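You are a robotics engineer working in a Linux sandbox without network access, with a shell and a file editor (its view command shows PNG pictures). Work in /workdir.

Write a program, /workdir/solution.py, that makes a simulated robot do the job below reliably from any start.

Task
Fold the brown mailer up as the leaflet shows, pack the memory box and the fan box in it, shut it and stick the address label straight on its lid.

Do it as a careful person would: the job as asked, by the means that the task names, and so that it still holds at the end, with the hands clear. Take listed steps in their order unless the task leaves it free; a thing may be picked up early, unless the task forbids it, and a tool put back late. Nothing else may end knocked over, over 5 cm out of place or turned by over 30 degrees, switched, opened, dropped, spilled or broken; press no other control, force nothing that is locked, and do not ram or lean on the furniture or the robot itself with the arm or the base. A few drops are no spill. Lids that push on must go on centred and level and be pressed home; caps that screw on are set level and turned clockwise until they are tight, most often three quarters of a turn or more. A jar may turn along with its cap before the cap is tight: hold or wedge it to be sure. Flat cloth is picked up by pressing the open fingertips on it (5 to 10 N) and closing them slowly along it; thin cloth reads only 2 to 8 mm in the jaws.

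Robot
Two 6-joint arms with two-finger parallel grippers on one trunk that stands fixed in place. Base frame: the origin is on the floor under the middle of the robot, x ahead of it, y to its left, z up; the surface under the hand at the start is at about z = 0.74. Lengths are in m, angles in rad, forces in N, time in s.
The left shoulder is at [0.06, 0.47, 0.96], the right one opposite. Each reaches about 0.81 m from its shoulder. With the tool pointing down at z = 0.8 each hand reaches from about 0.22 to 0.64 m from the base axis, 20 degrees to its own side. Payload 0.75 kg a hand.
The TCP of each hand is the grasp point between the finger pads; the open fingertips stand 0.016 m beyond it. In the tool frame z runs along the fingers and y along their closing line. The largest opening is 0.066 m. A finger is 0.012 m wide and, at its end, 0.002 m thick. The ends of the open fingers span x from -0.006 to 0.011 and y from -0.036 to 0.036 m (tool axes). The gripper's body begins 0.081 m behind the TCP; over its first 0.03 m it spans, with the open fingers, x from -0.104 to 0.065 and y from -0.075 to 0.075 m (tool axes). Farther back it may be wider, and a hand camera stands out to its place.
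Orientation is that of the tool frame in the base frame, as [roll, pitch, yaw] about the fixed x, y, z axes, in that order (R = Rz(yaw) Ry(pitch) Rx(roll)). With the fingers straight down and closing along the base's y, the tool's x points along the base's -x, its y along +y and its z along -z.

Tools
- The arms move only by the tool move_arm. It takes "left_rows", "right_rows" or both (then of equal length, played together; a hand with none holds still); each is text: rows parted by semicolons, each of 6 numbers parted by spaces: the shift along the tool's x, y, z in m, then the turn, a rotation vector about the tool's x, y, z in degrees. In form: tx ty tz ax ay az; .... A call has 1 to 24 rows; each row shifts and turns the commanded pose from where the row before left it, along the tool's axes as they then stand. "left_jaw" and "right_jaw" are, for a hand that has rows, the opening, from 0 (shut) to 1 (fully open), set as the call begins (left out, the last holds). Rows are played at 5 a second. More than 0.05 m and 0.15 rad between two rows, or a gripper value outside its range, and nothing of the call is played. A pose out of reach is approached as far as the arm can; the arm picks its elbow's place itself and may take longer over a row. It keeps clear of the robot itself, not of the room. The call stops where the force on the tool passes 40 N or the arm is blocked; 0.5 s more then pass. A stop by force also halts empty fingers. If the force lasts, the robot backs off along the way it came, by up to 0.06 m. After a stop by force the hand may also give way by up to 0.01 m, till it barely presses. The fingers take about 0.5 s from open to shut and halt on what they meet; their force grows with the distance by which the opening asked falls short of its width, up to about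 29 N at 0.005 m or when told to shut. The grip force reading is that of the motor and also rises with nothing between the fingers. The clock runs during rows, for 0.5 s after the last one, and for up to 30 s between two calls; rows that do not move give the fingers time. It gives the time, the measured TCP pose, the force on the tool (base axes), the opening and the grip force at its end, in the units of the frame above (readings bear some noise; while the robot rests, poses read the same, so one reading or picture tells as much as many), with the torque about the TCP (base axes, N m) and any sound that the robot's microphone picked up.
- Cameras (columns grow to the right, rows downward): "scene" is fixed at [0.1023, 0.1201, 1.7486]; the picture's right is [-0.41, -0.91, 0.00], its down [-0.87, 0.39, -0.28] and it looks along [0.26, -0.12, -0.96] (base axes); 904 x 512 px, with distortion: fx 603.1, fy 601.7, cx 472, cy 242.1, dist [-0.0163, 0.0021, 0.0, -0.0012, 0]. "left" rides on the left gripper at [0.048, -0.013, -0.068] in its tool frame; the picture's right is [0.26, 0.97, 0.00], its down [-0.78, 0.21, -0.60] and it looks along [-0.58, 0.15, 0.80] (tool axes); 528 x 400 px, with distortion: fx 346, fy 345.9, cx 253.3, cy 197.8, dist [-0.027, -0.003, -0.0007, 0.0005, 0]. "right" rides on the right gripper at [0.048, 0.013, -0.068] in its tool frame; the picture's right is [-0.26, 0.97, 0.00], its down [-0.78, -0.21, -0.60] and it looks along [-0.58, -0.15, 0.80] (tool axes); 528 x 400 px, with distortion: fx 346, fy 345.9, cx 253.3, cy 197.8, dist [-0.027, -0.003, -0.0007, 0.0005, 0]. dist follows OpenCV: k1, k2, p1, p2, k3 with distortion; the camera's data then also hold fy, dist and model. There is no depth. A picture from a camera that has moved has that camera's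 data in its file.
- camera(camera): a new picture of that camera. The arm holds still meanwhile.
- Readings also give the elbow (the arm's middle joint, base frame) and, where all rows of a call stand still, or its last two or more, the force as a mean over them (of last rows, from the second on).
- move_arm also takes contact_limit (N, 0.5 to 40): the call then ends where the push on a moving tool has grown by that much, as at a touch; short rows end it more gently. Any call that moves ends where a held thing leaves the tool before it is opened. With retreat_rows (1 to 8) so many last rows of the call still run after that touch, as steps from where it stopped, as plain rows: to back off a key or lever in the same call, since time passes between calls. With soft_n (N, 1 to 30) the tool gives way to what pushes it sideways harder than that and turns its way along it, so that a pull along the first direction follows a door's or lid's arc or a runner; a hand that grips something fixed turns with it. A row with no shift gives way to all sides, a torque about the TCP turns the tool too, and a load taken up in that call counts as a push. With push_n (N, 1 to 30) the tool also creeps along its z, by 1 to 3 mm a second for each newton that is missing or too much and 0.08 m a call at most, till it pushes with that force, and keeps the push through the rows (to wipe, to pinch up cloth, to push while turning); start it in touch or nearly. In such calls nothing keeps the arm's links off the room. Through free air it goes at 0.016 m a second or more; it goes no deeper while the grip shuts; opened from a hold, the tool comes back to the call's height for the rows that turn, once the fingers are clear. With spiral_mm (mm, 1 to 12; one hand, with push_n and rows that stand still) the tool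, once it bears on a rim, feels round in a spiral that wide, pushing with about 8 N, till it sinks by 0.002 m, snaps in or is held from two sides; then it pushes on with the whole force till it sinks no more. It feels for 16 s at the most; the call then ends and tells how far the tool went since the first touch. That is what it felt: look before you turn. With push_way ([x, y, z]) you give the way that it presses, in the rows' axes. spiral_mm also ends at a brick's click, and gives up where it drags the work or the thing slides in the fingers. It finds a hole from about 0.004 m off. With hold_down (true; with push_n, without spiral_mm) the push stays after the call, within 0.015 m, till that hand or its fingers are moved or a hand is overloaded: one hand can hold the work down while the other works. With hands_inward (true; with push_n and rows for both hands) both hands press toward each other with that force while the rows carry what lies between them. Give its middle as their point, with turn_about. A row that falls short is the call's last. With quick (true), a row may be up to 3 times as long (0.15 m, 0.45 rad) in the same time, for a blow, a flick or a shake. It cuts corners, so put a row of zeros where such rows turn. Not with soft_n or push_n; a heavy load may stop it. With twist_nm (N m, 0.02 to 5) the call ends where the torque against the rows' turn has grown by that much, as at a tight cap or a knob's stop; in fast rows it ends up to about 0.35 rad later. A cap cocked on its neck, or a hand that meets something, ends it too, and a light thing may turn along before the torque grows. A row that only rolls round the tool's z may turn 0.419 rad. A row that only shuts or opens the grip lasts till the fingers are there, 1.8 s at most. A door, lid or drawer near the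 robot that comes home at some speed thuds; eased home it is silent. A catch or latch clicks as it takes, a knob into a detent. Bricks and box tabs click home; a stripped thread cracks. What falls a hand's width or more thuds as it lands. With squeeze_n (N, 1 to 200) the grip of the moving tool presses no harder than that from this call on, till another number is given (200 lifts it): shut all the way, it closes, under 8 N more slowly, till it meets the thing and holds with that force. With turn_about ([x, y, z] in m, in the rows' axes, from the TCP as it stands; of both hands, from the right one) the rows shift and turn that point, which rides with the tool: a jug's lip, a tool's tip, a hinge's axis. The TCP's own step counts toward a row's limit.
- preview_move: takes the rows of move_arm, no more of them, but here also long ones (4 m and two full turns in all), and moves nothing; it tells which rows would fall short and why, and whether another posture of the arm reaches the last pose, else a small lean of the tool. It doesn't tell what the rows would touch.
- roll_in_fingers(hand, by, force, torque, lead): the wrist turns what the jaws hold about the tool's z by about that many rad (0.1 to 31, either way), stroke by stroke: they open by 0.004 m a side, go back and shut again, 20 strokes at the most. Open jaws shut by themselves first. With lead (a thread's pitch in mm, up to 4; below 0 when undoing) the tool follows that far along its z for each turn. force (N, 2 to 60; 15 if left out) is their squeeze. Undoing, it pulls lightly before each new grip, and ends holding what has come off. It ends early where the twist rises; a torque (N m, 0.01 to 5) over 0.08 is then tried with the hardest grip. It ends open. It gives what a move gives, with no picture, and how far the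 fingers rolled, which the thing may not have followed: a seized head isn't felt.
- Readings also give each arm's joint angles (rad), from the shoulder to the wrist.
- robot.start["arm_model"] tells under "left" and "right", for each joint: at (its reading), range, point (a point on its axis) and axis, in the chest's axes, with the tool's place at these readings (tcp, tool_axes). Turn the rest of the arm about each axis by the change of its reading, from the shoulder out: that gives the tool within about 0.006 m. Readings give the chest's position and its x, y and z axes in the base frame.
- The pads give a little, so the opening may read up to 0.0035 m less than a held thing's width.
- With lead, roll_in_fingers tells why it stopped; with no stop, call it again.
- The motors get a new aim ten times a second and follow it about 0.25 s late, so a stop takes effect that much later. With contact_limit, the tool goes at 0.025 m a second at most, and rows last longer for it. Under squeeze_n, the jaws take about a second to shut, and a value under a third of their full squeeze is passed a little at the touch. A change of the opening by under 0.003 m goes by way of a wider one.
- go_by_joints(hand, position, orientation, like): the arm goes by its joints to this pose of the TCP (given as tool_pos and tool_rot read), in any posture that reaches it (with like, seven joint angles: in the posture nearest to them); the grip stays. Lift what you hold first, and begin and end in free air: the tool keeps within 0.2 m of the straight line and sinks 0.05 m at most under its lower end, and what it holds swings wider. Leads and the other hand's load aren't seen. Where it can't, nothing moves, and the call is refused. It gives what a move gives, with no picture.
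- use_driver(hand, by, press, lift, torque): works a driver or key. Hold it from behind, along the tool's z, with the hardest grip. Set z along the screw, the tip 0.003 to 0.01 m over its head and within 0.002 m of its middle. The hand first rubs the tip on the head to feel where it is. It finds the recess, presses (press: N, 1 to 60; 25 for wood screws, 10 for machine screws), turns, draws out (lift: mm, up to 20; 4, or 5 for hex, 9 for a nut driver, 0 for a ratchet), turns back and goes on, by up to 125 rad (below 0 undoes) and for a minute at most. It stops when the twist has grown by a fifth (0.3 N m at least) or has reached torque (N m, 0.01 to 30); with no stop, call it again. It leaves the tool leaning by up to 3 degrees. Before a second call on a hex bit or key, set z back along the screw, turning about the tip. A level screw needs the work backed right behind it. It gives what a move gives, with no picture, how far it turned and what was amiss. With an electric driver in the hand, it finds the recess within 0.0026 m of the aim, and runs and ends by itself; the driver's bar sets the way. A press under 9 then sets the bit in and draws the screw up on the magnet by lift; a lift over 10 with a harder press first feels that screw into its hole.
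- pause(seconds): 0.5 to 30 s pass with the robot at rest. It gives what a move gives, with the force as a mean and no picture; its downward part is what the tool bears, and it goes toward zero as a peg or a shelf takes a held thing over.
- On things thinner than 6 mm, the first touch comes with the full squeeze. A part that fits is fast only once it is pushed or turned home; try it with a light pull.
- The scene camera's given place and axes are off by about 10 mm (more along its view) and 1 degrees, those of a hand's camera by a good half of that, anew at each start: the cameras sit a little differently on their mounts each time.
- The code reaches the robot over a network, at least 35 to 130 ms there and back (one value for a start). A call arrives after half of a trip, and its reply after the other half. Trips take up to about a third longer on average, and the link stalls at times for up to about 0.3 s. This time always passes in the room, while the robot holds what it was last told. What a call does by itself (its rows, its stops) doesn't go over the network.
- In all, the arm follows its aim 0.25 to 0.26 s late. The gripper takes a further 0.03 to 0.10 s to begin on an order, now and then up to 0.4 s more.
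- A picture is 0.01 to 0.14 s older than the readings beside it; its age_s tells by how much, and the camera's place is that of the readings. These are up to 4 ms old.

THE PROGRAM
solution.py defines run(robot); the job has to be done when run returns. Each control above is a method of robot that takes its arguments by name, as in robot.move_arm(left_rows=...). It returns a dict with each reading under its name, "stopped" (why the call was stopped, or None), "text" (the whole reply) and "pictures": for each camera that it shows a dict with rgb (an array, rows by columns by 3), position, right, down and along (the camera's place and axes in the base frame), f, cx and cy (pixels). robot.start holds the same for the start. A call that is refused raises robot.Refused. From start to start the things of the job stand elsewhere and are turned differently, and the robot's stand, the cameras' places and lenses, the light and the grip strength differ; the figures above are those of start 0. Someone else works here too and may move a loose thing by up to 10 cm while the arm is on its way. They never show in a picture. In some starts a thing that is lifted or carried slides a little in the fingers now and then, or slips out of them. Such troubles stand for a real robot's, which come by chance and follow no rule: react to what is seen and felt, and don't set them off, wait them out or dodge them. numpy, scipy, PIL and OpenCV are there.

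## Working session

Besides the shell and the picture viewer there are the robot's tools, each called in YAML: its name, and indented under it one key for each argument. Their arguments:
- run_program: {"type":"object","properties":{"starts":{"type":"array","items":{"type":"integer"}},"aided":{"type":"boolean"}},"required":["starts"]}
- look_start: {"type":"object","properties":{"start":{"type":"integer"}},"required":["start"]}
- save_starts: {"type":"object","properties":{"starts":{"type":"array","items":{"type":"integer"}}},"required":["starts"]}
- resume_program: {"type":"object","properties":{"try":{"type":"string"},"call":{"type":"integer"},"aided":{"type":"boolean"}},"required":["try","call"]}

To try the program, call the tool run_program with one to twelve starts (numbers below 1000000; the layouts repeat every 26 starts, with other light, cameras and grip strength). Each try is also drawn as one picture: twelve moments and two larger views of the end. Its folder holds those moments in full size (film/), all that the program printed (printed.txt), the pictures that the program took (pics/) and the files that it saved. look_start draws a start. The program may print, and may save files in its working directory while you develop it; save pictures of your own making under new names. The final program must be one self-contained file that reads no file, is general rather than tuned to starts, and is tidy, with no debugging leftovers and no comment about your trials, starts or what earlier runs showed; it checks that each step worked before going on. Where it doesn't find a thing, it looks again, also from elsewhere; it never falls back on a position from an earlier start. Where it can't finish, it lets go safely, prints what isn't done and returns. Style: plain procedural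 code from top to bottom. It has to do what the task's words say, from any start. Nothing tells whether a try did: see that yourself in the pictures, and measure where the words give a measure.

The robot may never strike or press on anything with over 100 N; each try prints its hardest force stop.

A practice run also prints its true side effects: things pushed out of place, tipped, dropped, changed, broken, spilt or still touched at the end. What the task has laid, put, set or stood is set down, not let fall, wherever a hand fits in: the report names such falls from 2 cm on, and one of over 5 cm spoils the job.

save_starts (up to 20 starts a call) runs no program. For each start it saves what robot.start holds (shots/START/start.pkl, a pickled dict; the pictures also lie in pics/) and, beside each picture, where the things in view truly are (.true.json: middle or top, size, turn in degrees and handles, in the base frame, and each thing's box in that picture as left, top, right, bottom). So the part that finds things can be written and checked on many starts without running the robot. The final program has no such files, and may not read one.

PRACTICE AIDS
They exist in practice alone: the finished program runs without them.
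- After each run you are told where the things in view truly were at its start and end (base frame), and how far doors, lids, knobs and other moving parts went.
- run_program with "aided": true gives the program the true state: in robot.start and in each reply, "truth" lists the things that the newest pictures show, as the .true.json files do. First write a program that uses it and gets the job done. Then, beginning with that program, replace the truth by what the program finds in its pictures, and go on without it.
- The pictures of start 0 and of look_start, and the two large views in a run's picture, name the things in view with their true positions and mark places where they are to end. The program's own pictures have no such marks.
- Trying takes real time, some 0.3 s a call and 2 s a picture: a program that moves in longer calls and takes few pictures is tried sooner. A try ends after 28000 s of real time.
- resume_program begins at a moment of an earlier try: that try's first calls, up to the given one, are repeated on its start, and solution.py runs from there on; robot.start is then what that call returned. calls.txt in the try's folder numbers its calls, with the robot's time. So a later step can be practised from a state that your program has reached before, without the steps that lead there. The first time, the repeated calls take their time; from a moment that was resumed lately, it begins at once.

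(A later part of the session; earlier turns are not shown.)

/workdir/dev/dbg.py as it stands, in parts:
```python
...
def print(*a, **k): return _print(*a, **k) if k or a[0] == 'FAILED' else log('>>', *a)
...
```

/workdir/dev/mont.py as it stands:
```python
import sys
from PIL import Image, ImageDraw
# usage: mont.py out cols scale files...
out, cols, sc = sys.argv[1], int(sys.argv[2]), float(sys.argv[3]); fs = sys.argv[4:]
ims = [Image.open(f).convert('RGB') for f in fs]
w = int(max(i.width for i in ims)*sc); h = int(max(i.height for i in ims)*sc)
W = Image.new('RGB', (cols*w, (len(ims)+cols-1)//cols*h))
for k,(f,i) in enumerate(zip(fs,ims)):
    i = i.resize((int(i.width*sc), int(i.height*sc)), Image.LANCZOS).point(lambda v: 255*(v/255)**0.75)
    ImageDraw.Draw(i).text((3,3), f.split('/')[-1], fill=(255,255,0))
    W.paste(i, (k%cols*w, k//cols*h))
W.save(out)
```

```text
truly, at the start (base frame, m): brown mailer middle [0.434, 0.33, 0.741], turned -93.0 degrees; memory box middle [0.386, 0.031, 0.748], turned 16.0 degrees; brown mailer inside top [0.438, 0.329, 0.743], turned -93.0 degrees; fan box middle [0.453, -0.097, 0.751], turned 169.0 degrees; address label middle [0.394, -0.218, 0.815], turned -86.0 degrees; brown mailer front wall middle [0.344, 0.334, 0.741], turned to 0.0 degrees (shut 90.0, open 0.0); label feeder middle [0.42, -0.216, 0.777], turned -86.0 degrees; brown mailer right front ear middle [0.34, 0.219, 0.741], turned to -0.0 degrees (shut 90.0, open 0.0); brown mailer right outer wall middle [0.429, 0.202, 0.741], turned to -0.0 degrees (shut 90.0, open 0.0); brown mailer right wall top middle [0.427, 0.165, 0.741], turned to 0.0 degrees (shut 90.0, open 0.0); brown mailer back wall middle [0.525, 0.325, 0.741], turned to -0.0 degrees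 (shut 90.0, open 0.0); brown mailer right back ear middle [0.518, 0.211, 0.741], turned to 0.0 degrees (shut 90.0, open 0.0); brown mailer right inner wall middle [0.425, 0.128, 0.741], turned to 0.0 degrees (shut 90.0, open 0.0); brown mailer left front ear middle [0.351, 0.449, 0.741], turned to -0.0 degrees (shut 90.0, open 0.0); brown mailer left outer wall middle [0.44, 0.457, 0.741], turned to -0.0 degrees (shut 90.0, open 0.0); mailer leaflet middle [0.636, -0.063, 0.873], turned -89.0 degrees
truly, at the end (base frame, m): brown mailer middle [0.383, 0.159, 0.741], turned -73.0 degrees; address label middle [0.388, 0.14, 0.809], turned -73.0 degrees; label feeder middle [0.42, -0.216, 0.777], turned -86.0 degrees; brown mailer left wall top middle [0.356, 0.246, 0.809], turned to 92.9 degrees (shut 90.0, open 0.0); brown mailer left outer wall middle [0.355, 0.249, 0.776], turned to 89.6 degrees (shut 90.0, open 0.0); brown mailer left inner wall middle [0.357, 0.242, 0.776], turned to 86.5 degrees (shut 90.0, open 0.0); brown mailer left front ear middle [0.324, 0.235, 0.776], turned to 89.5 degrees (shut 90.0, open 0.0); brown mailer lid middle [0.387, 0.161, 0.807], turned to 94.6 degrees (shut 90.0, open 0.0); brown mailer back wall middle [0.438, 0.177, 0.776], turned to 87.8 degrees (shut 90.0, open 0.0); brown mailer tuck flap middle [0.333, 0.144, 0.774], turned to 84.5 degrees (shut 90.0, open 0.0); brown mailer front wall middle [0.326, 0.142, 0.775], turned to 85.4 degrees (shut 90.0, open 0.0)
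truly, parts that move: brown mailer front wall turns from 90 (shut) to 0 (open) degrees: 0 at the start, 0 to 145.3 on the way, 85.4 at the end; brown mailer right front ear turns from 90 (shut) to 0 (open) degrees: -0 at the start, -20 to 151.2 on the way, 89.5 at the end; brown mailer right outer wall turns from 90 (shut) to 0 (open) degrees: -0 at the start, -0.9 to 90.4 on the way, 89.6 at the end; brown mailer right wall top turns from 90 (shut) to 0 (open) degrees: 0 at the start, -0.5 to 98.2 on the way, 94.6 at the end; brown mailer back wall turns from 90 (shut) to 0 (open) degrees: -0 at the start, -0.1 to 145.4 on the way, 87.8 at the end; brown mailer right back ear turns from 90 (shut) to 0 (open) degrees: 0 at the start, -21 to 144.8 on the way, 89.5 at the end; brown mailer right inner wall turns from 90 (shut) to 0 (open) degrees: 0 at the start, 0 to 110.5 on the way, 84.7 at the end; brown mailer left front ear turns from 90 (shut) to 0 (open) degrees: -0 at the start, -20 to 141.9 on the way, 89.5 at the end

start 254: the program ran to its end; ended at 1711 s after 867 calls; force stops 0; side effects: none; picture: runs/088_start254/film.png
truly, at the start (base frame, m): brown mailer middle [0.356, 0.236, 0.741], turned -77.0 degrees; memory box middle [0.28, -0.25, 0.748], turned -92.0 degrees; brown mailer inside top [0.36, 0.237, 0.743], turned -77.0 degrees; fan box middle [0.374, -0.142, 0.751], turned 2.0 degrees; address label middle [0.374, -0.315, 0.815], turned -100.0 degrees; brown mailer front wall middle [0.269, 0.215, 0.741], turned to 0.0 degrees (shut 90.0, open 0.0); brown mailer right front ear middle [0.296, 0.104, 0.741], turned to -0.0 degrees (shut 90.0, open 0.0); brown mailer right outer wall middle [0.386, 0.112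, 0.741], turned to -0.0 degrees (shut 90.0, open 0.0); label feeder middle [0.399, -0.32, 0.777], turned -100.0 degrees; brown mailer right wall top middle [0.394, 0.076, 0.741], turned to 0.0 degrees (shut 90.0, open 0.0); mailer leaflet middle [0.594, -0.195, 0.873], turned -89.0 degrees; brown mailer right back ear middle [0.47, 0.144, 0.741], turned to 0.0 degrees (shut 90.0, open 0.0); brown mailer back wall middle [0.445, 0.257, 0.741], turned to -0.0 degrees (shut 90.0, open 0.0); brown mailer right inner wall middle [0.403, 0.04, 0.741], turned to 0.0 degrees (shut 90.0, open 0.0); brown mailer left front ear middle [0.243, 0.328, 0.741], turned to -0.0 degrees (shut 90.0, open 0.0); brown mailer left outer wall middle [0.327, 0.36, 0.741], turned to -0.0 degrees (shut 90.0, open 0.0)
truly, at the end (base frame, m): address label middle [0.408, 0.144, 0.809], turned -72.0 degrees; label feeder middle [0.399, -0.32, 0.777], turned -100.0 degrees; brown mailer left wall top middle [0.37, 0.25, 0.809], turned to 92.6 degrees (shut 90.0, open 0.0); brown mailer left outer wall middle [0.369, 0.253, 0.776], turned to 89.6 degrees (shut 90.0, open 0.0); brown mailer left inner wall middle [0.371, 0.246, 0.776], turned to 86.8 degrees (shut 90.0, open 0.0); brown mailer left lid wing middle [0.376, 0.241, 0.782], turned to 94.2 degrees (shut 90.0, open 0.0); mailer leaflet middle [0.594, -0.195, 0.873], turned -89.0 degrees; brown mailer lid middle [0.399, 0.165, 0.807], turned to 92.9 degrees (shut 90.0, open 0.0); brown mailer back wall middle [0.451, 0.181, 0.776], turned to 89.5 degrees (shut 90.0, open 0.0); brown mailer tuck flap middle [0.347, 0.148, 0.774], turned to 86.5 degrees (shut 90.0, open 0.0); brown mailer front wall middle [0.341, 0.146, 0.775], turned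 to 85.2 degrees (shut 90.0, open 0.0)
truly, parts that move: brown mailer front wall turns from 90 (shut) to 0 (open) degrees: 0 at the start, 0 to 144.8 on the way, 85.2 at the end; brown mailer right front ear turns from 90 (shut) to 0 (open) degrees: -0 at the start, -18.7 to 151.4 on the way, 89.5 at the end; brown mailer right outer wall turns from 90 (shut) to 0 (open) degrees: -0 at the start, -2.9 to 90.4 on the way, 89.6 at the end; brown mailer right wall top turns from 90 (shut) to 0 (open) degrees: 0 at the start, -0.4 to 98.8 on the way, 94.7 at the end; brown mailer right back ear turns from 90 (shut) to 0 (open) degrees: 0 at the start, -35.2 to 141.4 on the way, 89.5 at the end; brown mailer back wall turns from 90 (shut) to 0 (open) degrees: -0 at the start, -0.1 to 149.9 on the way, 89.5 at the end; brown mailer right inner wall turns from 90 (shut) to 0 (open) degrees: 0 at the start, 0 to 111.1 on the way, 84.7 at the end; brown mailer left front ear turns from 90 (shut) to 0 (open) degrees: -0 at the start, -18.7 to 140.8 on the way, 89.5 at the end

start 255: the program ran to its end; ended at 1570 s after 802 calls; force stops 0; side effects: none; picture: runs/088_start255/film.png
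truly, at the start (base frame, m): brown mailer middle [0.353, 0.404, 0.741], turned -97.0 degrees; memory box middle [0.347, 0.097, 0.748], turned -171.0 degrees; brown mailer inside top [0.357, 0.404, 0.743], turned -97.0 degrees; fan box middle [0.327, -0.018, 0.751], turned -156.0 degrees; address label middle [0.342, -0.154, 0.815], turned -78.0 degrees; label feeder middle [0.367, -0.149, 0.777], turned -78.0 degrees; brown mailer right inner wall middle [0.327, 0.204, 0.741], turned to 0.0 degrees (shut 90.0, open 0.0); brown mailer front wall middle [0.264, 0.416, 0.741], turned to 0.0 degrees (shut 90.0, open 0.0); brown mailer right wall top middle [0.332, 0.241, 0.741], turned to 0.0 degrees (shut 90.0, open 0.0); brown mailer right front ear middle [0.25, 0.301, 0.741], turned to -0.0 degrees (shut 90.0, open 0.0); brown mailer right outer wall middle [0.337, 0.278, 0.741], turned to -0.0 degrees (shut 90.0, open 0.0); brown mailer back wall middle [0.443, 0.392, 0.741], turned to -0.0 degrees (shut 90.0, open 0.0); brown mailer left front ear middle [0.28, 0.53, 0.741], turned to -0.0 degrees (shut 90.0, open 0.0); brown mailer right back ear middle [0.427, 0.279, 0.741], turned to 0.0 degrees (shut 90.0, open 0.0); brown mailer left outer wall middle [0.37, 0.531, 0.741], turned to -0.0 degrees (shut 90.0, open 0.0); brown mailer left back ear middle [0.456, 0.507, 0.741], turned to 0.0 degrees (shut 90.0, open 0.0)
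truly, at the end (base frame, m): address label middle [0.399, 0.156, 0.809], turned -70.0 degrees; label feeder middle [0.367, -0.149, 0.777], turned -78.0 degrees; brown mailer left wall top middle [0.363, 0.262, 0.809], turned to 92.4 degrees (shut 90.0, open 0.0); brown mailer left outer wall middle [0.361, 0.265, 0.776], turned to 89.6 degrees (shut 90.0, open 0.0); brown mailer left inner wall middle [0.364, 0.258, 0.776], turned to 87.0 degrees (shut 90.0, open 0.0); brown mailer left lid wing middle [0.368, 0.253, 0.782], turned to 94.8 degrees (shut 90.0, open 0.0); brown mailer left front ear middle [0.33, 0.25, 0.776], turned to 89.5 degrees (shut 90.0, open 0.0); brown mailer lid middle [0.393, 0.177, 0.807], turned to 91.4 degrees (shut 90.0, open 0.0); brown mailer back wall middle [0.445, 0.196, 0.776], turned to 91.0 degrees (shut 90.0, open 0.0); brown mailer tuck flap middle [0.342, 0.159, 0.774], turned to 88.1 degrees (shut 90.0, open 0.0); brown mailer front wall middle [0.337, 0.157, 0.775], turned to 85.3 degrees (shut 90.0, open 0.0)
truly, parts that move: brown mailer right inner wall turns from 90 (shut) to 0 (open) degrees: 0 at the start, 0 to 110.9 on the way, 85 at the end; brown mailer front wall turns from 90 (shut) to 0 (open) degrees: 0 at the start, 0 to 147.3 on the way, 85.3 at the end; brown mailer right wall top turns from 90 (shut) to 0 (open) degrees: 0 at the start, -0.5 to 97.7 on the way, 94.3 at the end; brown mailer right front ear turns from 90 (shut) to 0 (open) degrees: -0 at the start, -25.5 to 151.2 on the way, 89.5 at the end; brown mailer right outer wall turns from 90 (shut) to 0 (open) degrees: -0 at the start, -0.8 to 90.4 on the way, 89.6 at the end; brown mailer back wall turns from 90 (shut) to 0 (open) degrees: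 -0 at the start, -0.1 to 150.6 on the way, 91 at the end; brown mailer left front ear turns from 90 (shut) to 0 (open) degrees: -0 at the start, -25.5 to 141.6 on the way, 89.5 at the end; brown mailer right back ear turns from 90 (shut) to 0 (open) degrees: 0 at the start, -38.1 to 141.7 on the way, 89.5 at the end
Trying again: the memory box is not where it was
```

```bash
cd /workdir && ls runs/088_start244 runs/088_start244/film && python3 -c "
from PIL import Image
im=Image.open('runs/088_start244/film.png'); print(im.size)" && ls runs/088_start244/pics | grep png | tail -22 | tr '\n' ' '; cat runs/088_*/printed.txt
```

```text
runs/088_start244:
calls.txt
film
film.png
pics
printed.txt
solution.py

runs/088_start244/film:
00_0s.png
01_49s.png
02_88s.png
03_150s.png
04_238s.png
05_369s.png
06_515s.png
07_726s.png
08_896s.png
09_1103s.png
10_1291s.png
11_1544s.png
(1280, 1000)
595_left.png 607_left.png 619_left.png 622_left.png 625_left.png 634_left.png 639_left.png 666_left.png 669_left.png 680_left.png 683_left.png 694_left.png 697_left.png 727_left.png 730_left.png 741_left.png 745_left.png 755_right.png 775_left.png 850_left.png 853_left.png 856_left.png Trying again: the fan box is not where it was
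Trying again: the memory box is not where it was
```

View /workdir/runs/088_start249/film.png

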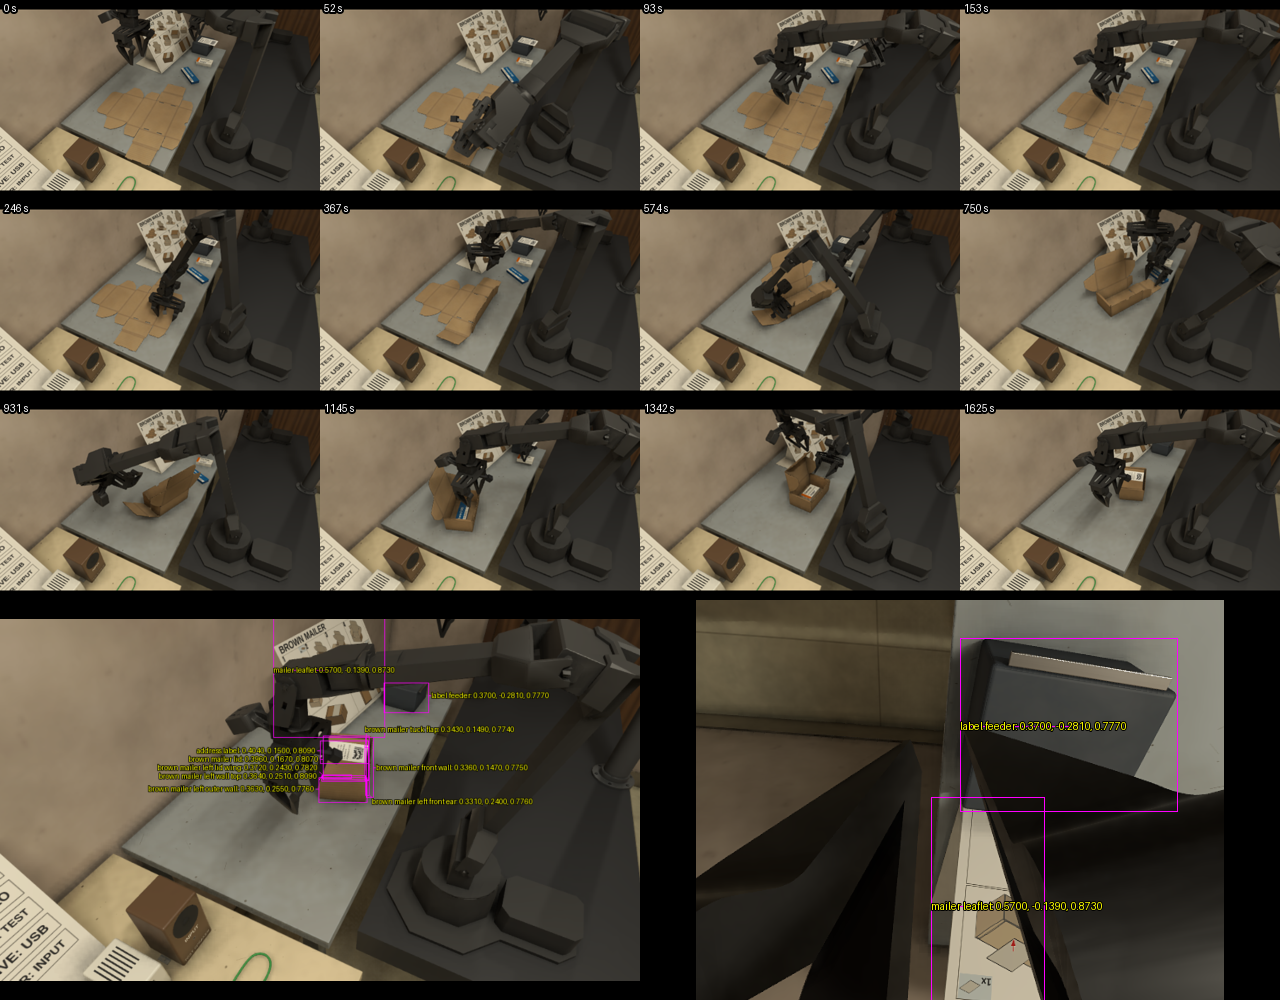

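```bash
cd /workdir && python3 - <<'EOF'
import numpy as np
D={244:((390,139),(389,160),(441,174),(329,144),-74),245:((392,142),(386,163),(439,178),(328,148),-74),246:((388,149),(388,166),(439,181),(326,149),-74),247:((399,136),(388,159),(441,173),(330,143),-74),248:((391,147),(391,168),(442,184),(330,149),-72),249:((404,150),(396,167),(447,184),(336,147),-73),250:((403,154),(397,175),(449,188),(334,160),-76),251:((383,147),(385,166),(437,180),(323,149),-74),252:((384,150),(386,171),(438,185),(325,155),-75),253:((388,140),(387,161),(438,177),(326,142),-73),254:((408,144),(399,165),(451,181),(341,146),-72),255:((399,156),(393,177),(445,196),(337,157),-70)}
for s,(l,m,b,f,y) in D.items():
    v=np.subtract(b,f); v=v/np.linalg.norm(v); u=np.array([v[1],-v[0]]); d=np.subtract(l,m)
    print(s,'u %.1f v %.1f skew %.1f'%(d@u,d@v,y-np.degrees(np.arctan2(u[1],u[0]))))
EOF
python3 dev/mont.py /tmp/ends.png 4 0.7 $(for s in $(seq 244 255); do ls runs/088_start$s/pics/*_left.png | sort -t/ -k4 -n | tail -1; done)
python3 dev/mont.py /tmp/packed.png 4 0.6 $(for s in $(seq 244 255); do ls runs/088_start$s/pics/*_left.png | sort -t/ -k4 -n | tail -15 | head -1; done)
```

```text
244 u 20.5 v -4.5 skew 1.0
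245 u 21.8 v 0.3 skew 0.9
246 u 16.4 v -4.6 skew 0.2
247 u 25.1 v 4.6 skew 0.9
248 u 20.0 v -6.3 skew 0.6
249 u 18.7 v 2.2 skew -1.4
250 u 21.8 v 0.9 skew 0.3
251 u 17.8 v -6.9 skew 0.8
252 u 19.8 v -7.3 skew 0.1
253 u 20.3 v -5.3 skew -0.4
254 u 22.7 v 2.2 skew 0.3
255 u 21.8 v -1.5 skew 0.1
```

View /tmp/ends.png

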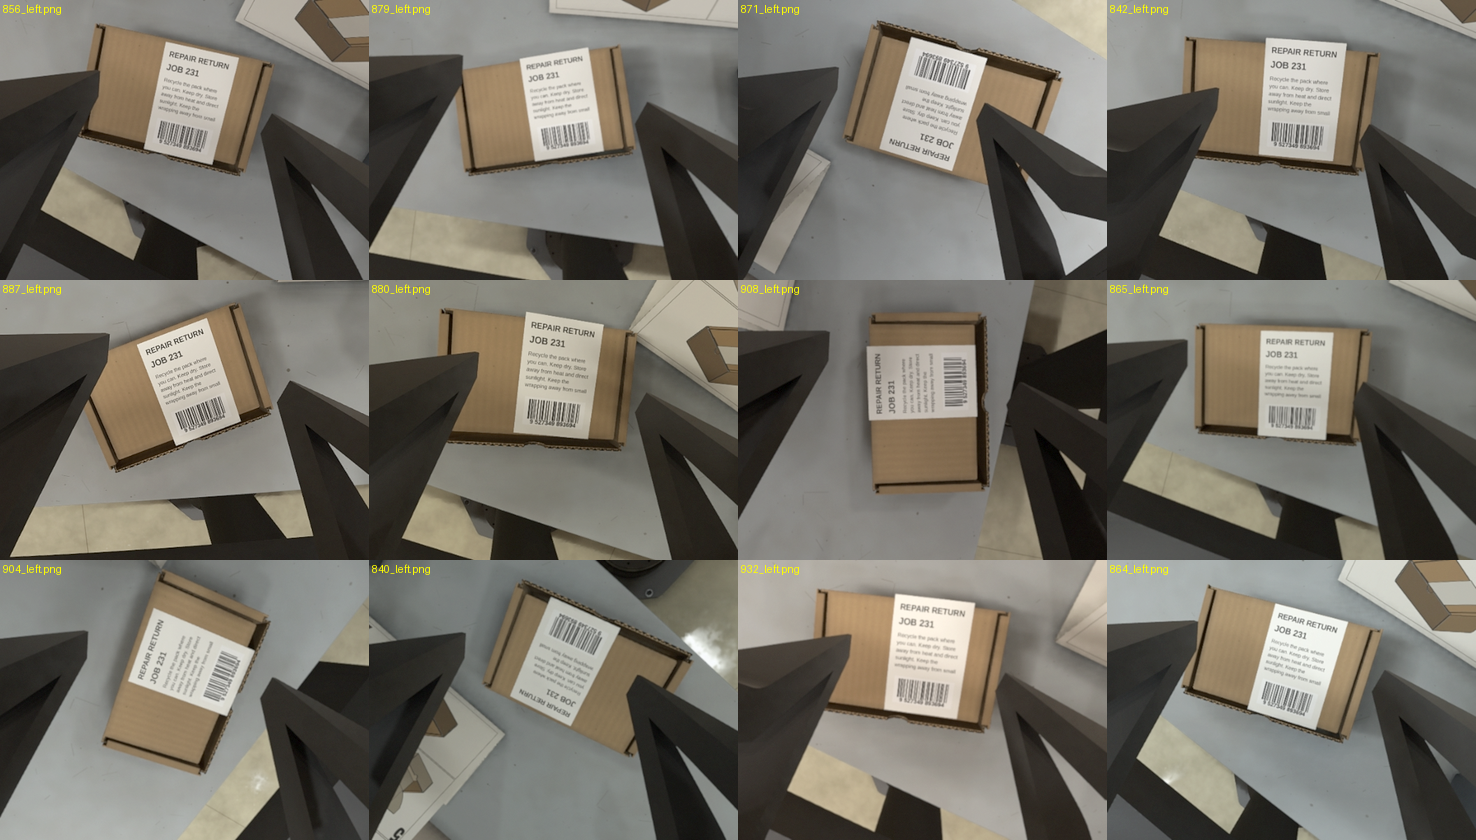

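View /tmp/packed.png

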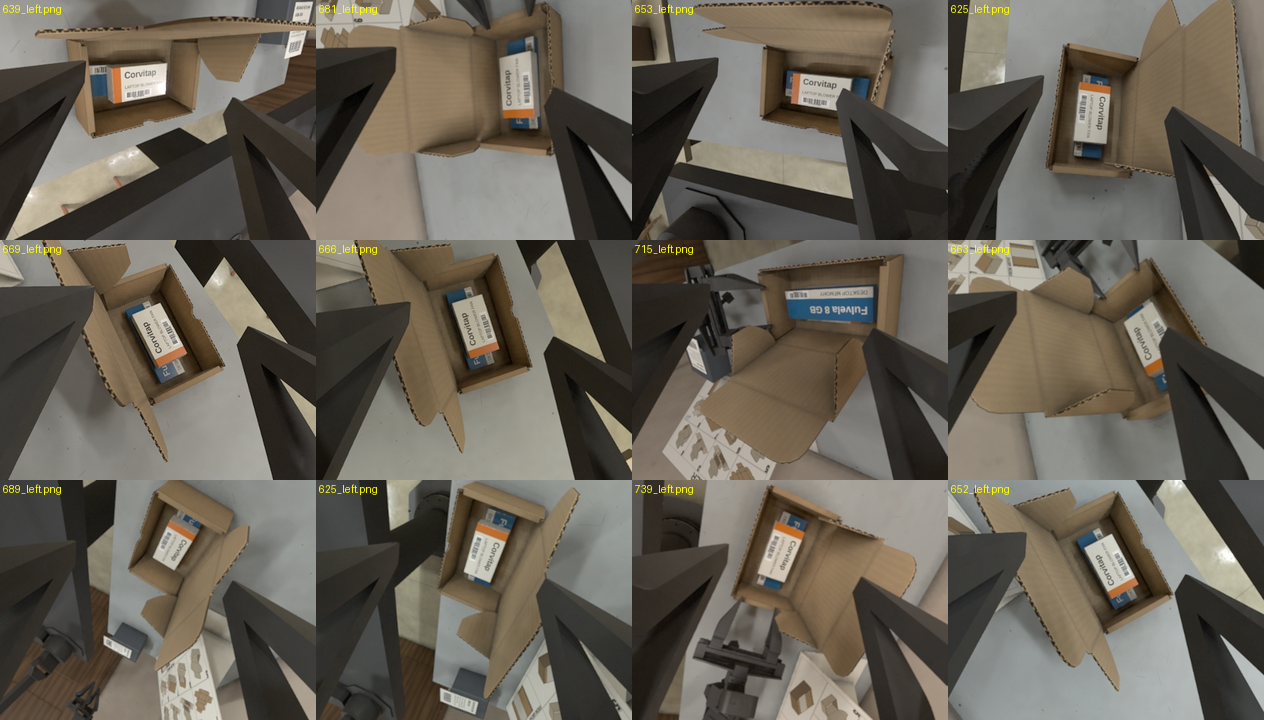

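```bash
cd /workdir && python3 dev/mont.py /tmp/p250.png 4 0.5 $(ls runs/088_start250/pics/*_left.png | sort -t/ -k4 -n | tail -30 | head -12); ls *.png dev/old 2>/dev/null | tr '\n' ' ' | cut -c1-1200; ls /tmp/*.png | grep -i -E "leaf|step" 
```

```text
dev/old: core.py dbg.py dims.py e1.py e10.py e11.py e12.py e13.py e14.py e15.py e16.py e17.py e18.py e2.py e3.py e4.py e5.py e6.py e7.py e8.py e9.py kfit.py lib0.py lib1.py outline.py outline2.py part_1model.py part_2travel.py part_5erect.py part_7shut.py servofit.py 
```

View /tmp/p250.png

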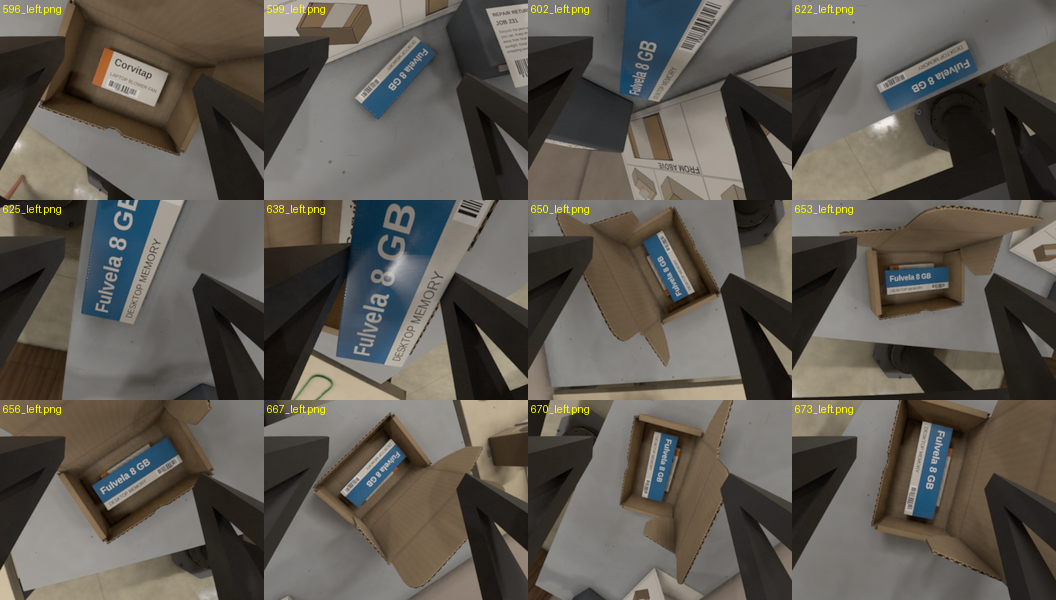

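```bash
cd /workdir && python3 - <<'EOF'
from PIL import Image
a=Image.open('runs/088_start250/pics/602_left.png').crop((170,190,400,380)).rotate(180).resize((690,570),Image.LANCZOS)
b=Image.open('runs/088_start244/pics/856_left.png').crop((380,0,528,120)).resize((703,570),Image.LANCZOS)
im=Image.new('RGB',(1393,570)); im.paste(a,(0,0)); im.paste(b,(690,0)); im.save('/tmp/leaf8.png')
EOF
```

```text
(no output)
```

View /tmp/leaf8.png

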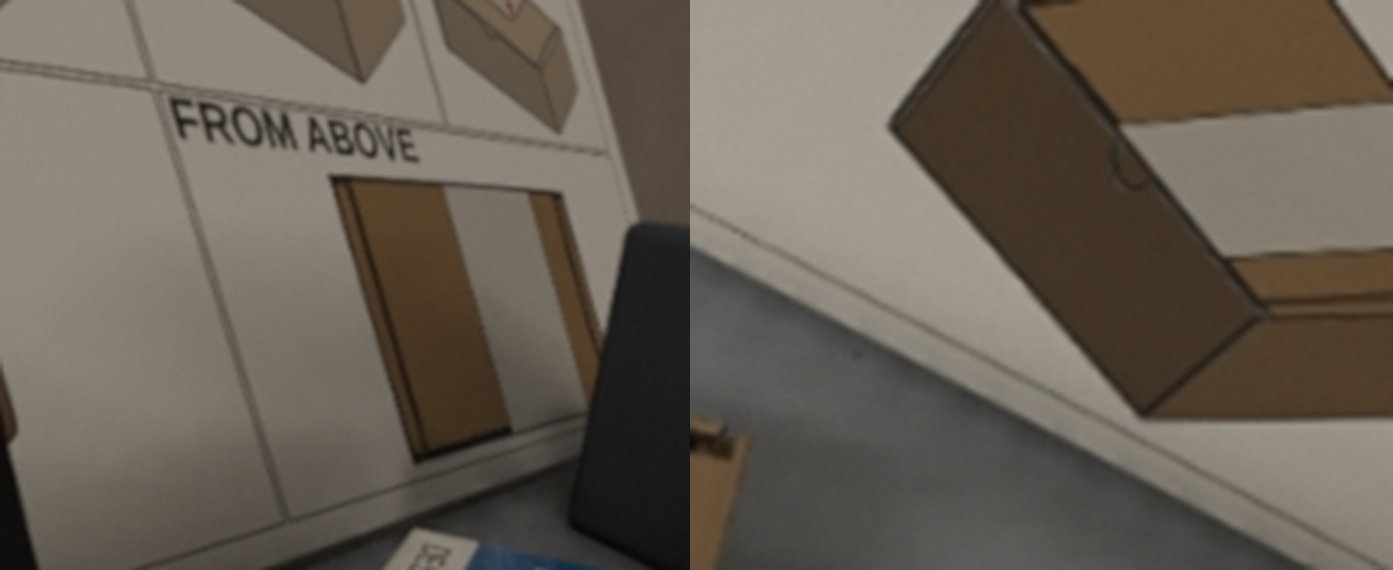

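run_program:
  starts: [256,257,258,259,260,261,262,263,264,265,266,267]

```text
start 256: the program ran to its end; ended at 1649 s after 847 calls; force stops 0; side effects: none; picture: runs/089_start256/film.png
truly, at the start (base frame, m): brown mailer middle [0.404, 0.285, 0.741], turned -58.0 degrees; memory box middle [0.356, -0.013, 0.748], turned -111.0 degrees; brown mailer inside top [0.408, 0.287, 0.743], turned -58.0 degrees; fan box middle [0.316, -0.151, 0.751], turned -1.0 degrees; address label middle [0.386, -0.273, 0.815], turned -93.0 degrees; label feeder middle [0.412, -0.274, 0.777], turned -93.0 degrees; brown mailer front wall middle [0.328, 0.238, 0.741], turned to 0.0 degrees (shut 90.0, open 0.0); brown mailer right front ear middle [0.389, 0.14, 0.741], turned to -0.0 degrees (shut 90.0, open 0.0); brown mailer right outer wall middle [0.472, 0.177, 0.741], turned to -0.0 degrees (shut 90.0, open 0.0); mailer leaflet middle [0.628, -0.145, 0.873], turned -95.0 degrees; brown mailer right wall top middle [0.491, 0.145, 0.741], turned to 0.0 degrees (shut 90.0, open 0.0); brown mailer left front ear middle [0.268, 0.336, 0.741], turned to -0.0 degrees (shut 90.0, open 0.0); brown mailer back wall middle [0.481, 0.333, 0.741], turned to -0.0 degrees (shut 90.0, open 0.0); brown mailer left outer wall middle [0.337, 0.393, 0.741], turned to -0.0 degrees (shut 90.0, open 0.0); brown mailer right inner wall middle [0.511, 0.114, 0.741], turned to 0.0 degrees (shut 90.0, open 0.0); brown mailer right back ear middle [0.541, 0.234, 0.741], turned to 0.0 degrees (shut 90.0, open 0.0)
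truly, at the end (base frame, m): address label middle [0.386, 0.149, 0.809], turned -72.0 degrees; label feeder middle [0.412, -0.274, 0.777], turned -93.0 degrees; brown mailer left wall top middle [0.348, 0.258, 0.809], turned to 92.7 degrees (shut 90.0, open 0.0); brown mailer left outer wall middle [0.347, 0.261, 0.776], turned to 89.6 degrees (shut 90.0, open 0.0); brown mailer left back ear middle [0.379, 0.267, 0.775], turned to 89.5 degrees (shut 90.0, open 0.0); brown mailer left inner wall middle [0.349, 0.254, 0.776], turned to 86.7 degrees (shut 90.0, open 0.0); brown mailer left lid wing middle [0.356, 0.25, 0.782], turned to 94.9 degrees (shut 90.0, open 0.0); brown mailer left front ear middle [0.315, 0.248, 0.776], turned to 89.5 degrees (shut 90.0, open 0.0); brown mailer lid middle [0.378, 0.173, 0.807], turned to 94.0 degrees (shut 90.0, open 0.0); brown mailer back wall middle [0.429, 0.189, 0.776], turned to 88.4 degrees (shut 90.0, open 0.0); mailer leaflet middle [0.628, -0.145, 0.873], turned -95.0 degrees; brown mailer tuck flap middle [0.324, 0.157, 0.774], turned to 85.2 degrees (shut 90.0, open 0.0); brown mailer front wall middle [0.318, 0.155, 0.775], turned to 85.4 degrees (shut 90.0, open 0.0)
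truly, parts that move: brown mailer front wall turns from 90 (shut) to 0 (open) degrees: 0 at the start, 0 to 145 on the way, 85.4 at the end; brown mailer right front ear turns from 90 (shut) to 0 (open) degrees: -0 at the start, -19.1 to 152.7 on the way, 89.5 at the end; brown mailer right outer wall turns from 90 (shut) to 0 (open) degrees: -0 at the start, -3.7 to 90.4 on the way, 89.6 at the end; brown mailer right wall top turns from 90 (shut) to 0 (open) degrees: 0 at the start, -0.5 to 96.2 on the way, 94.7 at the end; brown mailer left front ear turns from 90 (shut) to 0 (open) degrees: -0 at the start, -19.1 to 139.3 on the way, 89.5 at the end; brown mailer back wall turns from 90 (shut) to 0 (open) degrees: -0 at the start, -0.1 to 146.3 on the way, 88.4 at the end; brown mailer left outer wall turns from 90 (shut) to 0 (open) degrees: -0 at the start, -1.2 to 90.5 on the way, 89.6 at the end; brown mailer right inner wall turns from 90 (shut) to 0 (open) degrees: 0 at the start, 0 to 111.1 on the way, 84.7 at the end
Trying again: the fan box is not where it was

start 257: the program ran to its end; ended at 1329 s after 665 calls; force stops 0; side effects: none; picture: runs/089_start257/film.png
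truly, at the start (base frame, m): brown mailer middle [0.391, 0.336, 0.741], turned -102.0 degrees; memory box middle [0.496, -0.046, 0.748], turned -89.0 degrees; brown mailer inside top [0.394, 0.335, 0.743], turned -102.0 degrees; fan box middle [0.394, -0.017, 0.751], turned 61.0 degrees; address label middle [0.44, -0.218, 0.815], turned -100.0 degrees; brown mailer right outer wall middle [0.365, 0.211, 0.741], turned to -0.0 degrees (shut 90.0, open 0.0); brown mailer right front ear middle [0.28, 0.241, 0.741], turned to -0.0 degrees (shut 90.0, open 0.0); brown mailer right wall top middle [0.357, 0.174, 0.741], turned to 0.0 degrees (shut 90.0, open 0.0); brown mailer right inner wall middle [0.35, 0.138, 0.741], turned to 0.0 degrees (shut 90.0, open 0.0); brown mailer right back ear middle [0.455, 0.205, 0.741], turned to 0.0 degrees (shut 90.0, open 0.0); brown mailer front wall middle [0.302, 0.354, 0.741], turned to 0.0 degrees (shut 90.0, open 0.0); brown mailer back wall middle [0.479, 0.318, 0.741], turned to -0.0 degrees (shut 90.0, open 0.0); brown mailer right lid wing middle [0.545, 0.195, 0.741], turned to 0.0 degrees (shut 90.0, open 0.0); brown mailer left front ear middle [0.326, 0.466, 0.741], turned to -0.0 degrees (shut 90.0, open 0.0); brown mailer lid middle [0.566, 0.3, 0.741], turned to -0.0 degrees (shut 90.0, open 0.0); label feeder middle [0.465, -0.223, 0.777], turned -100.0 degrees
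truly, at the end (base frame, m): brown mailer middle [0.436, 0.401, 0.741], turned -71.0 degrees; memory box middle [0.5, -0.038, 0.748], turned -90.0 degrees; brown mailer inside top [0.44, 0.402, 0.743], turned -71.0 degrees; fan box middle [0.439, 0.399, 0.754], turned 109.0 degrees; address label middle [0.44, -0.218, 0.815], turned -100.0 degrees; brown mailer left lid wing middle [0.465, 0.525, 0.864], turned to 0.2 degrees (shut 90.0, open 0.0); brown mailer left wall top middle [0.406, 0.486, 0.809], turned to 94.3 degrees (shut 90.0, open 0.0); brown mailer tuck flap middle [0.509, 0.427, 0.949], turned to 0.0 degrees (shut 90.0, open 0.0); brown mailer left outer wall middle [0.405, 0.489, 0.776], turned to 89.6 degrees (shut 90.0, open 0.0); brown mailer left inner wall middle [0.407, 0.482, 0.776], turned to 85.1 degrees (shut 90.0, open 0.0); brown mailer lid middle [0.5, 0.424, 0.864], turned to -1.4 degrees (shut 90.0, open 0.0); brown mailer front wall middle [0.38, 0.381, 0.775], turned to 84.7 degrees (shut 90.0, open 0.0); brown mailer right lid wing middle [0.504, 0.339, 0.867], turned to 93.0 degrees (shut 90.0, open 0.0); label feeder middle [0.465, -0.223, 0.777], turned -100.0 degrees; brown mailer back wall middle [0.492, 0.421, 0.776], turned to 85.1 degrees (shut 90.0, open 0.0); brown mailer right wall top middle [0.466, 0.316, 0.81], turned to 81.5 degrees (shut 90.0, open 0.0)
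truly, parts that move: brown mailer right outer wall turns from 90 (shut) to 0 (open) degrees: -0 at the start, -0.7 to 90.4 on the way, 89.6 at the end; brown mailer right front ear turns from 90 (shut) to 0 (open) degrees: -0 at the start, -22.3 to 147.4 on the way, 89.5 at the end; brown mailer right wall top turns from 90 (shut) to 0 (open) degrees: 0 at the start, -0.5 to 99.4 on the way, 81.5 at the end; brown mailer right inner wall turns from 90 (shut) to 0 (open) degrees: 0 at the start, 0 to 109.8 on the way, 97.8 at the end; brown mailer right back ear turns from 90 (shut) to 0 (open) degrees: 0 at the start, -33 to 143.9 on the way, 89.5 at the end; brown mailer front wall turns from 90 (shut) to 0 (open) degrees: 0 at the start, 0 to 146.2 on the way, 84.7 at the end; brown mailer back wall turns from 90 (shut) to 0 (open) degrees: -0 at the start, -0.1 to 152.8 on the way, 85.1 at the end; brown mailer right lid wing turns from 90 (shut) to 0 (open) degrees: 0 at the start, -2.1 to 163.6 on the way, 93 at the end
Trying again: the fingers do not get round the memory box
Trying again: the fingers do not get round the memory box
Trying again: no hand reaches the memory box
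Trying again: no hand reaches the memory box
Trying again: no hand reaches the memory box
Trying again: no hand reaches the memory box
Trying again: no hand reaches the memory box
Trying again: no hand reaches the memory box
Trying again: no hand reaches the memory box
Trying again: no hand reaches the memory box
Stopped: it did not work in several tries. Not done: pack the boxes; shut the lid; bring the mailer to the label; stick the label on; make sure that the lid is down and the label straight.

start 258: the program ran to its end; ended at 1673 s after 851 calls; force stops 0; side effects: none; picture: runs/089_start258/film.png
truly, at the start (base frame, m): brown mailer middle [0.417, 0.27, 0.741], turned -67.0 degrees; memory box middle [0.383, -0.01, 0.748], turned 140.0 degrees; brown mailer inside top [0.42, 0.271, 0.743], turned -67.0 degrees; fan box middle [0.524, -0.045, 0.751], turned 158.0 degrees; address label middle [0.417, -0.18, 0.815], turned -87.0 degrees; brown mailer front wall middle [0.334, 0.234, 0.741], turned to 0.0 degrees (shut 90.0, open 0.0); brown mailer right front ear middle [0.381, 0.129, 0.741], turned to -0.0 degrees (shut 90.0, open 0.0); label feeder middle [0.443, -0.178, 0.777], turned -87.0 degrees; brown mailer left front ear middle [0.289, 0.34, 0.741], turned to -0.0 degrees (shut 90.0, open 0.0); brown mailer right outer wall middle [0.468, 0.153, 0.741], turned to -0.0 degrees (shut 90.0, open 0.0); brown mailer left outer wall middle [0.366, 0.387, 0.741], turned to -0.0 degrees (shut 90.0, open 0.0); brown mailer right wall top middle [0.482, 0.118, 0.741], turned to 0.0 degrees (shut 90.0, open 0.0); brown mailer back wall middle [0.5, 0.306, 0.741], turned to -0.0 degrees (shut 90.0, open 0.0); brown mailer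 right inner wall middle [0.497, 0.085, 0.741], turned to 0.0 degrees (shut 90.0, open 0.0); brown mailer right back ear middle [0.544, 0.2, 0.741], turned to 0.0 degrees (shut 90.0, open 0.0); brown mailer left wall top middle [0.351, 0.421, 0.741], turned to 0.0 degrees (shut 90.0, open 0.0)
truly, at the end (base frame, m): address label middle [0.379, 0.146, 0.809], turned -71.0 degrees; label feeder middle [0.443, -0.178, 0.777], turned -87.0 degrees; brown mailer left wall top middle [0.346, 0.252, 0.809], turned to 90.6 degrees (shut 90.0, open 0.0); brown mailer left outer wall middle [0.345, 0.255, 0.776], turned to 89.6 degrees (shut 90.0, open 0.0); brown mailer left inner wall middle [0.347, 0.248, 0.776], turned to 88.8 degrees (shut 90.0, open 0.0); brown mailer left lid wing middle [0.35, 0.243, 0.782], turned to 94.6 degrees (shut 90.0, open 0.0); brown mailer left front ear middle [0.314, 0.241, 0.776], turned to 89.5 degrees (shut 90.0, open 0.0); brown mailer lid middle [0.375, 0.166, 0.807], turned to 91.3 degrees (shut 90.0, open 0.0); brown mailer back wall middle [0.427, 0.184, 0.776], turned to 91.1 degrees (shut 90.0, open 0.0); brown mailer tuck flap middle [0.323, 0.149, 0.774], turned to 88.2 degrees (shut 90.0, open 0.0); brown mailer front wall middle [0.318, 0.147, 0.775], turned to 85.3 degrees (shut 90.0, open 0.0)
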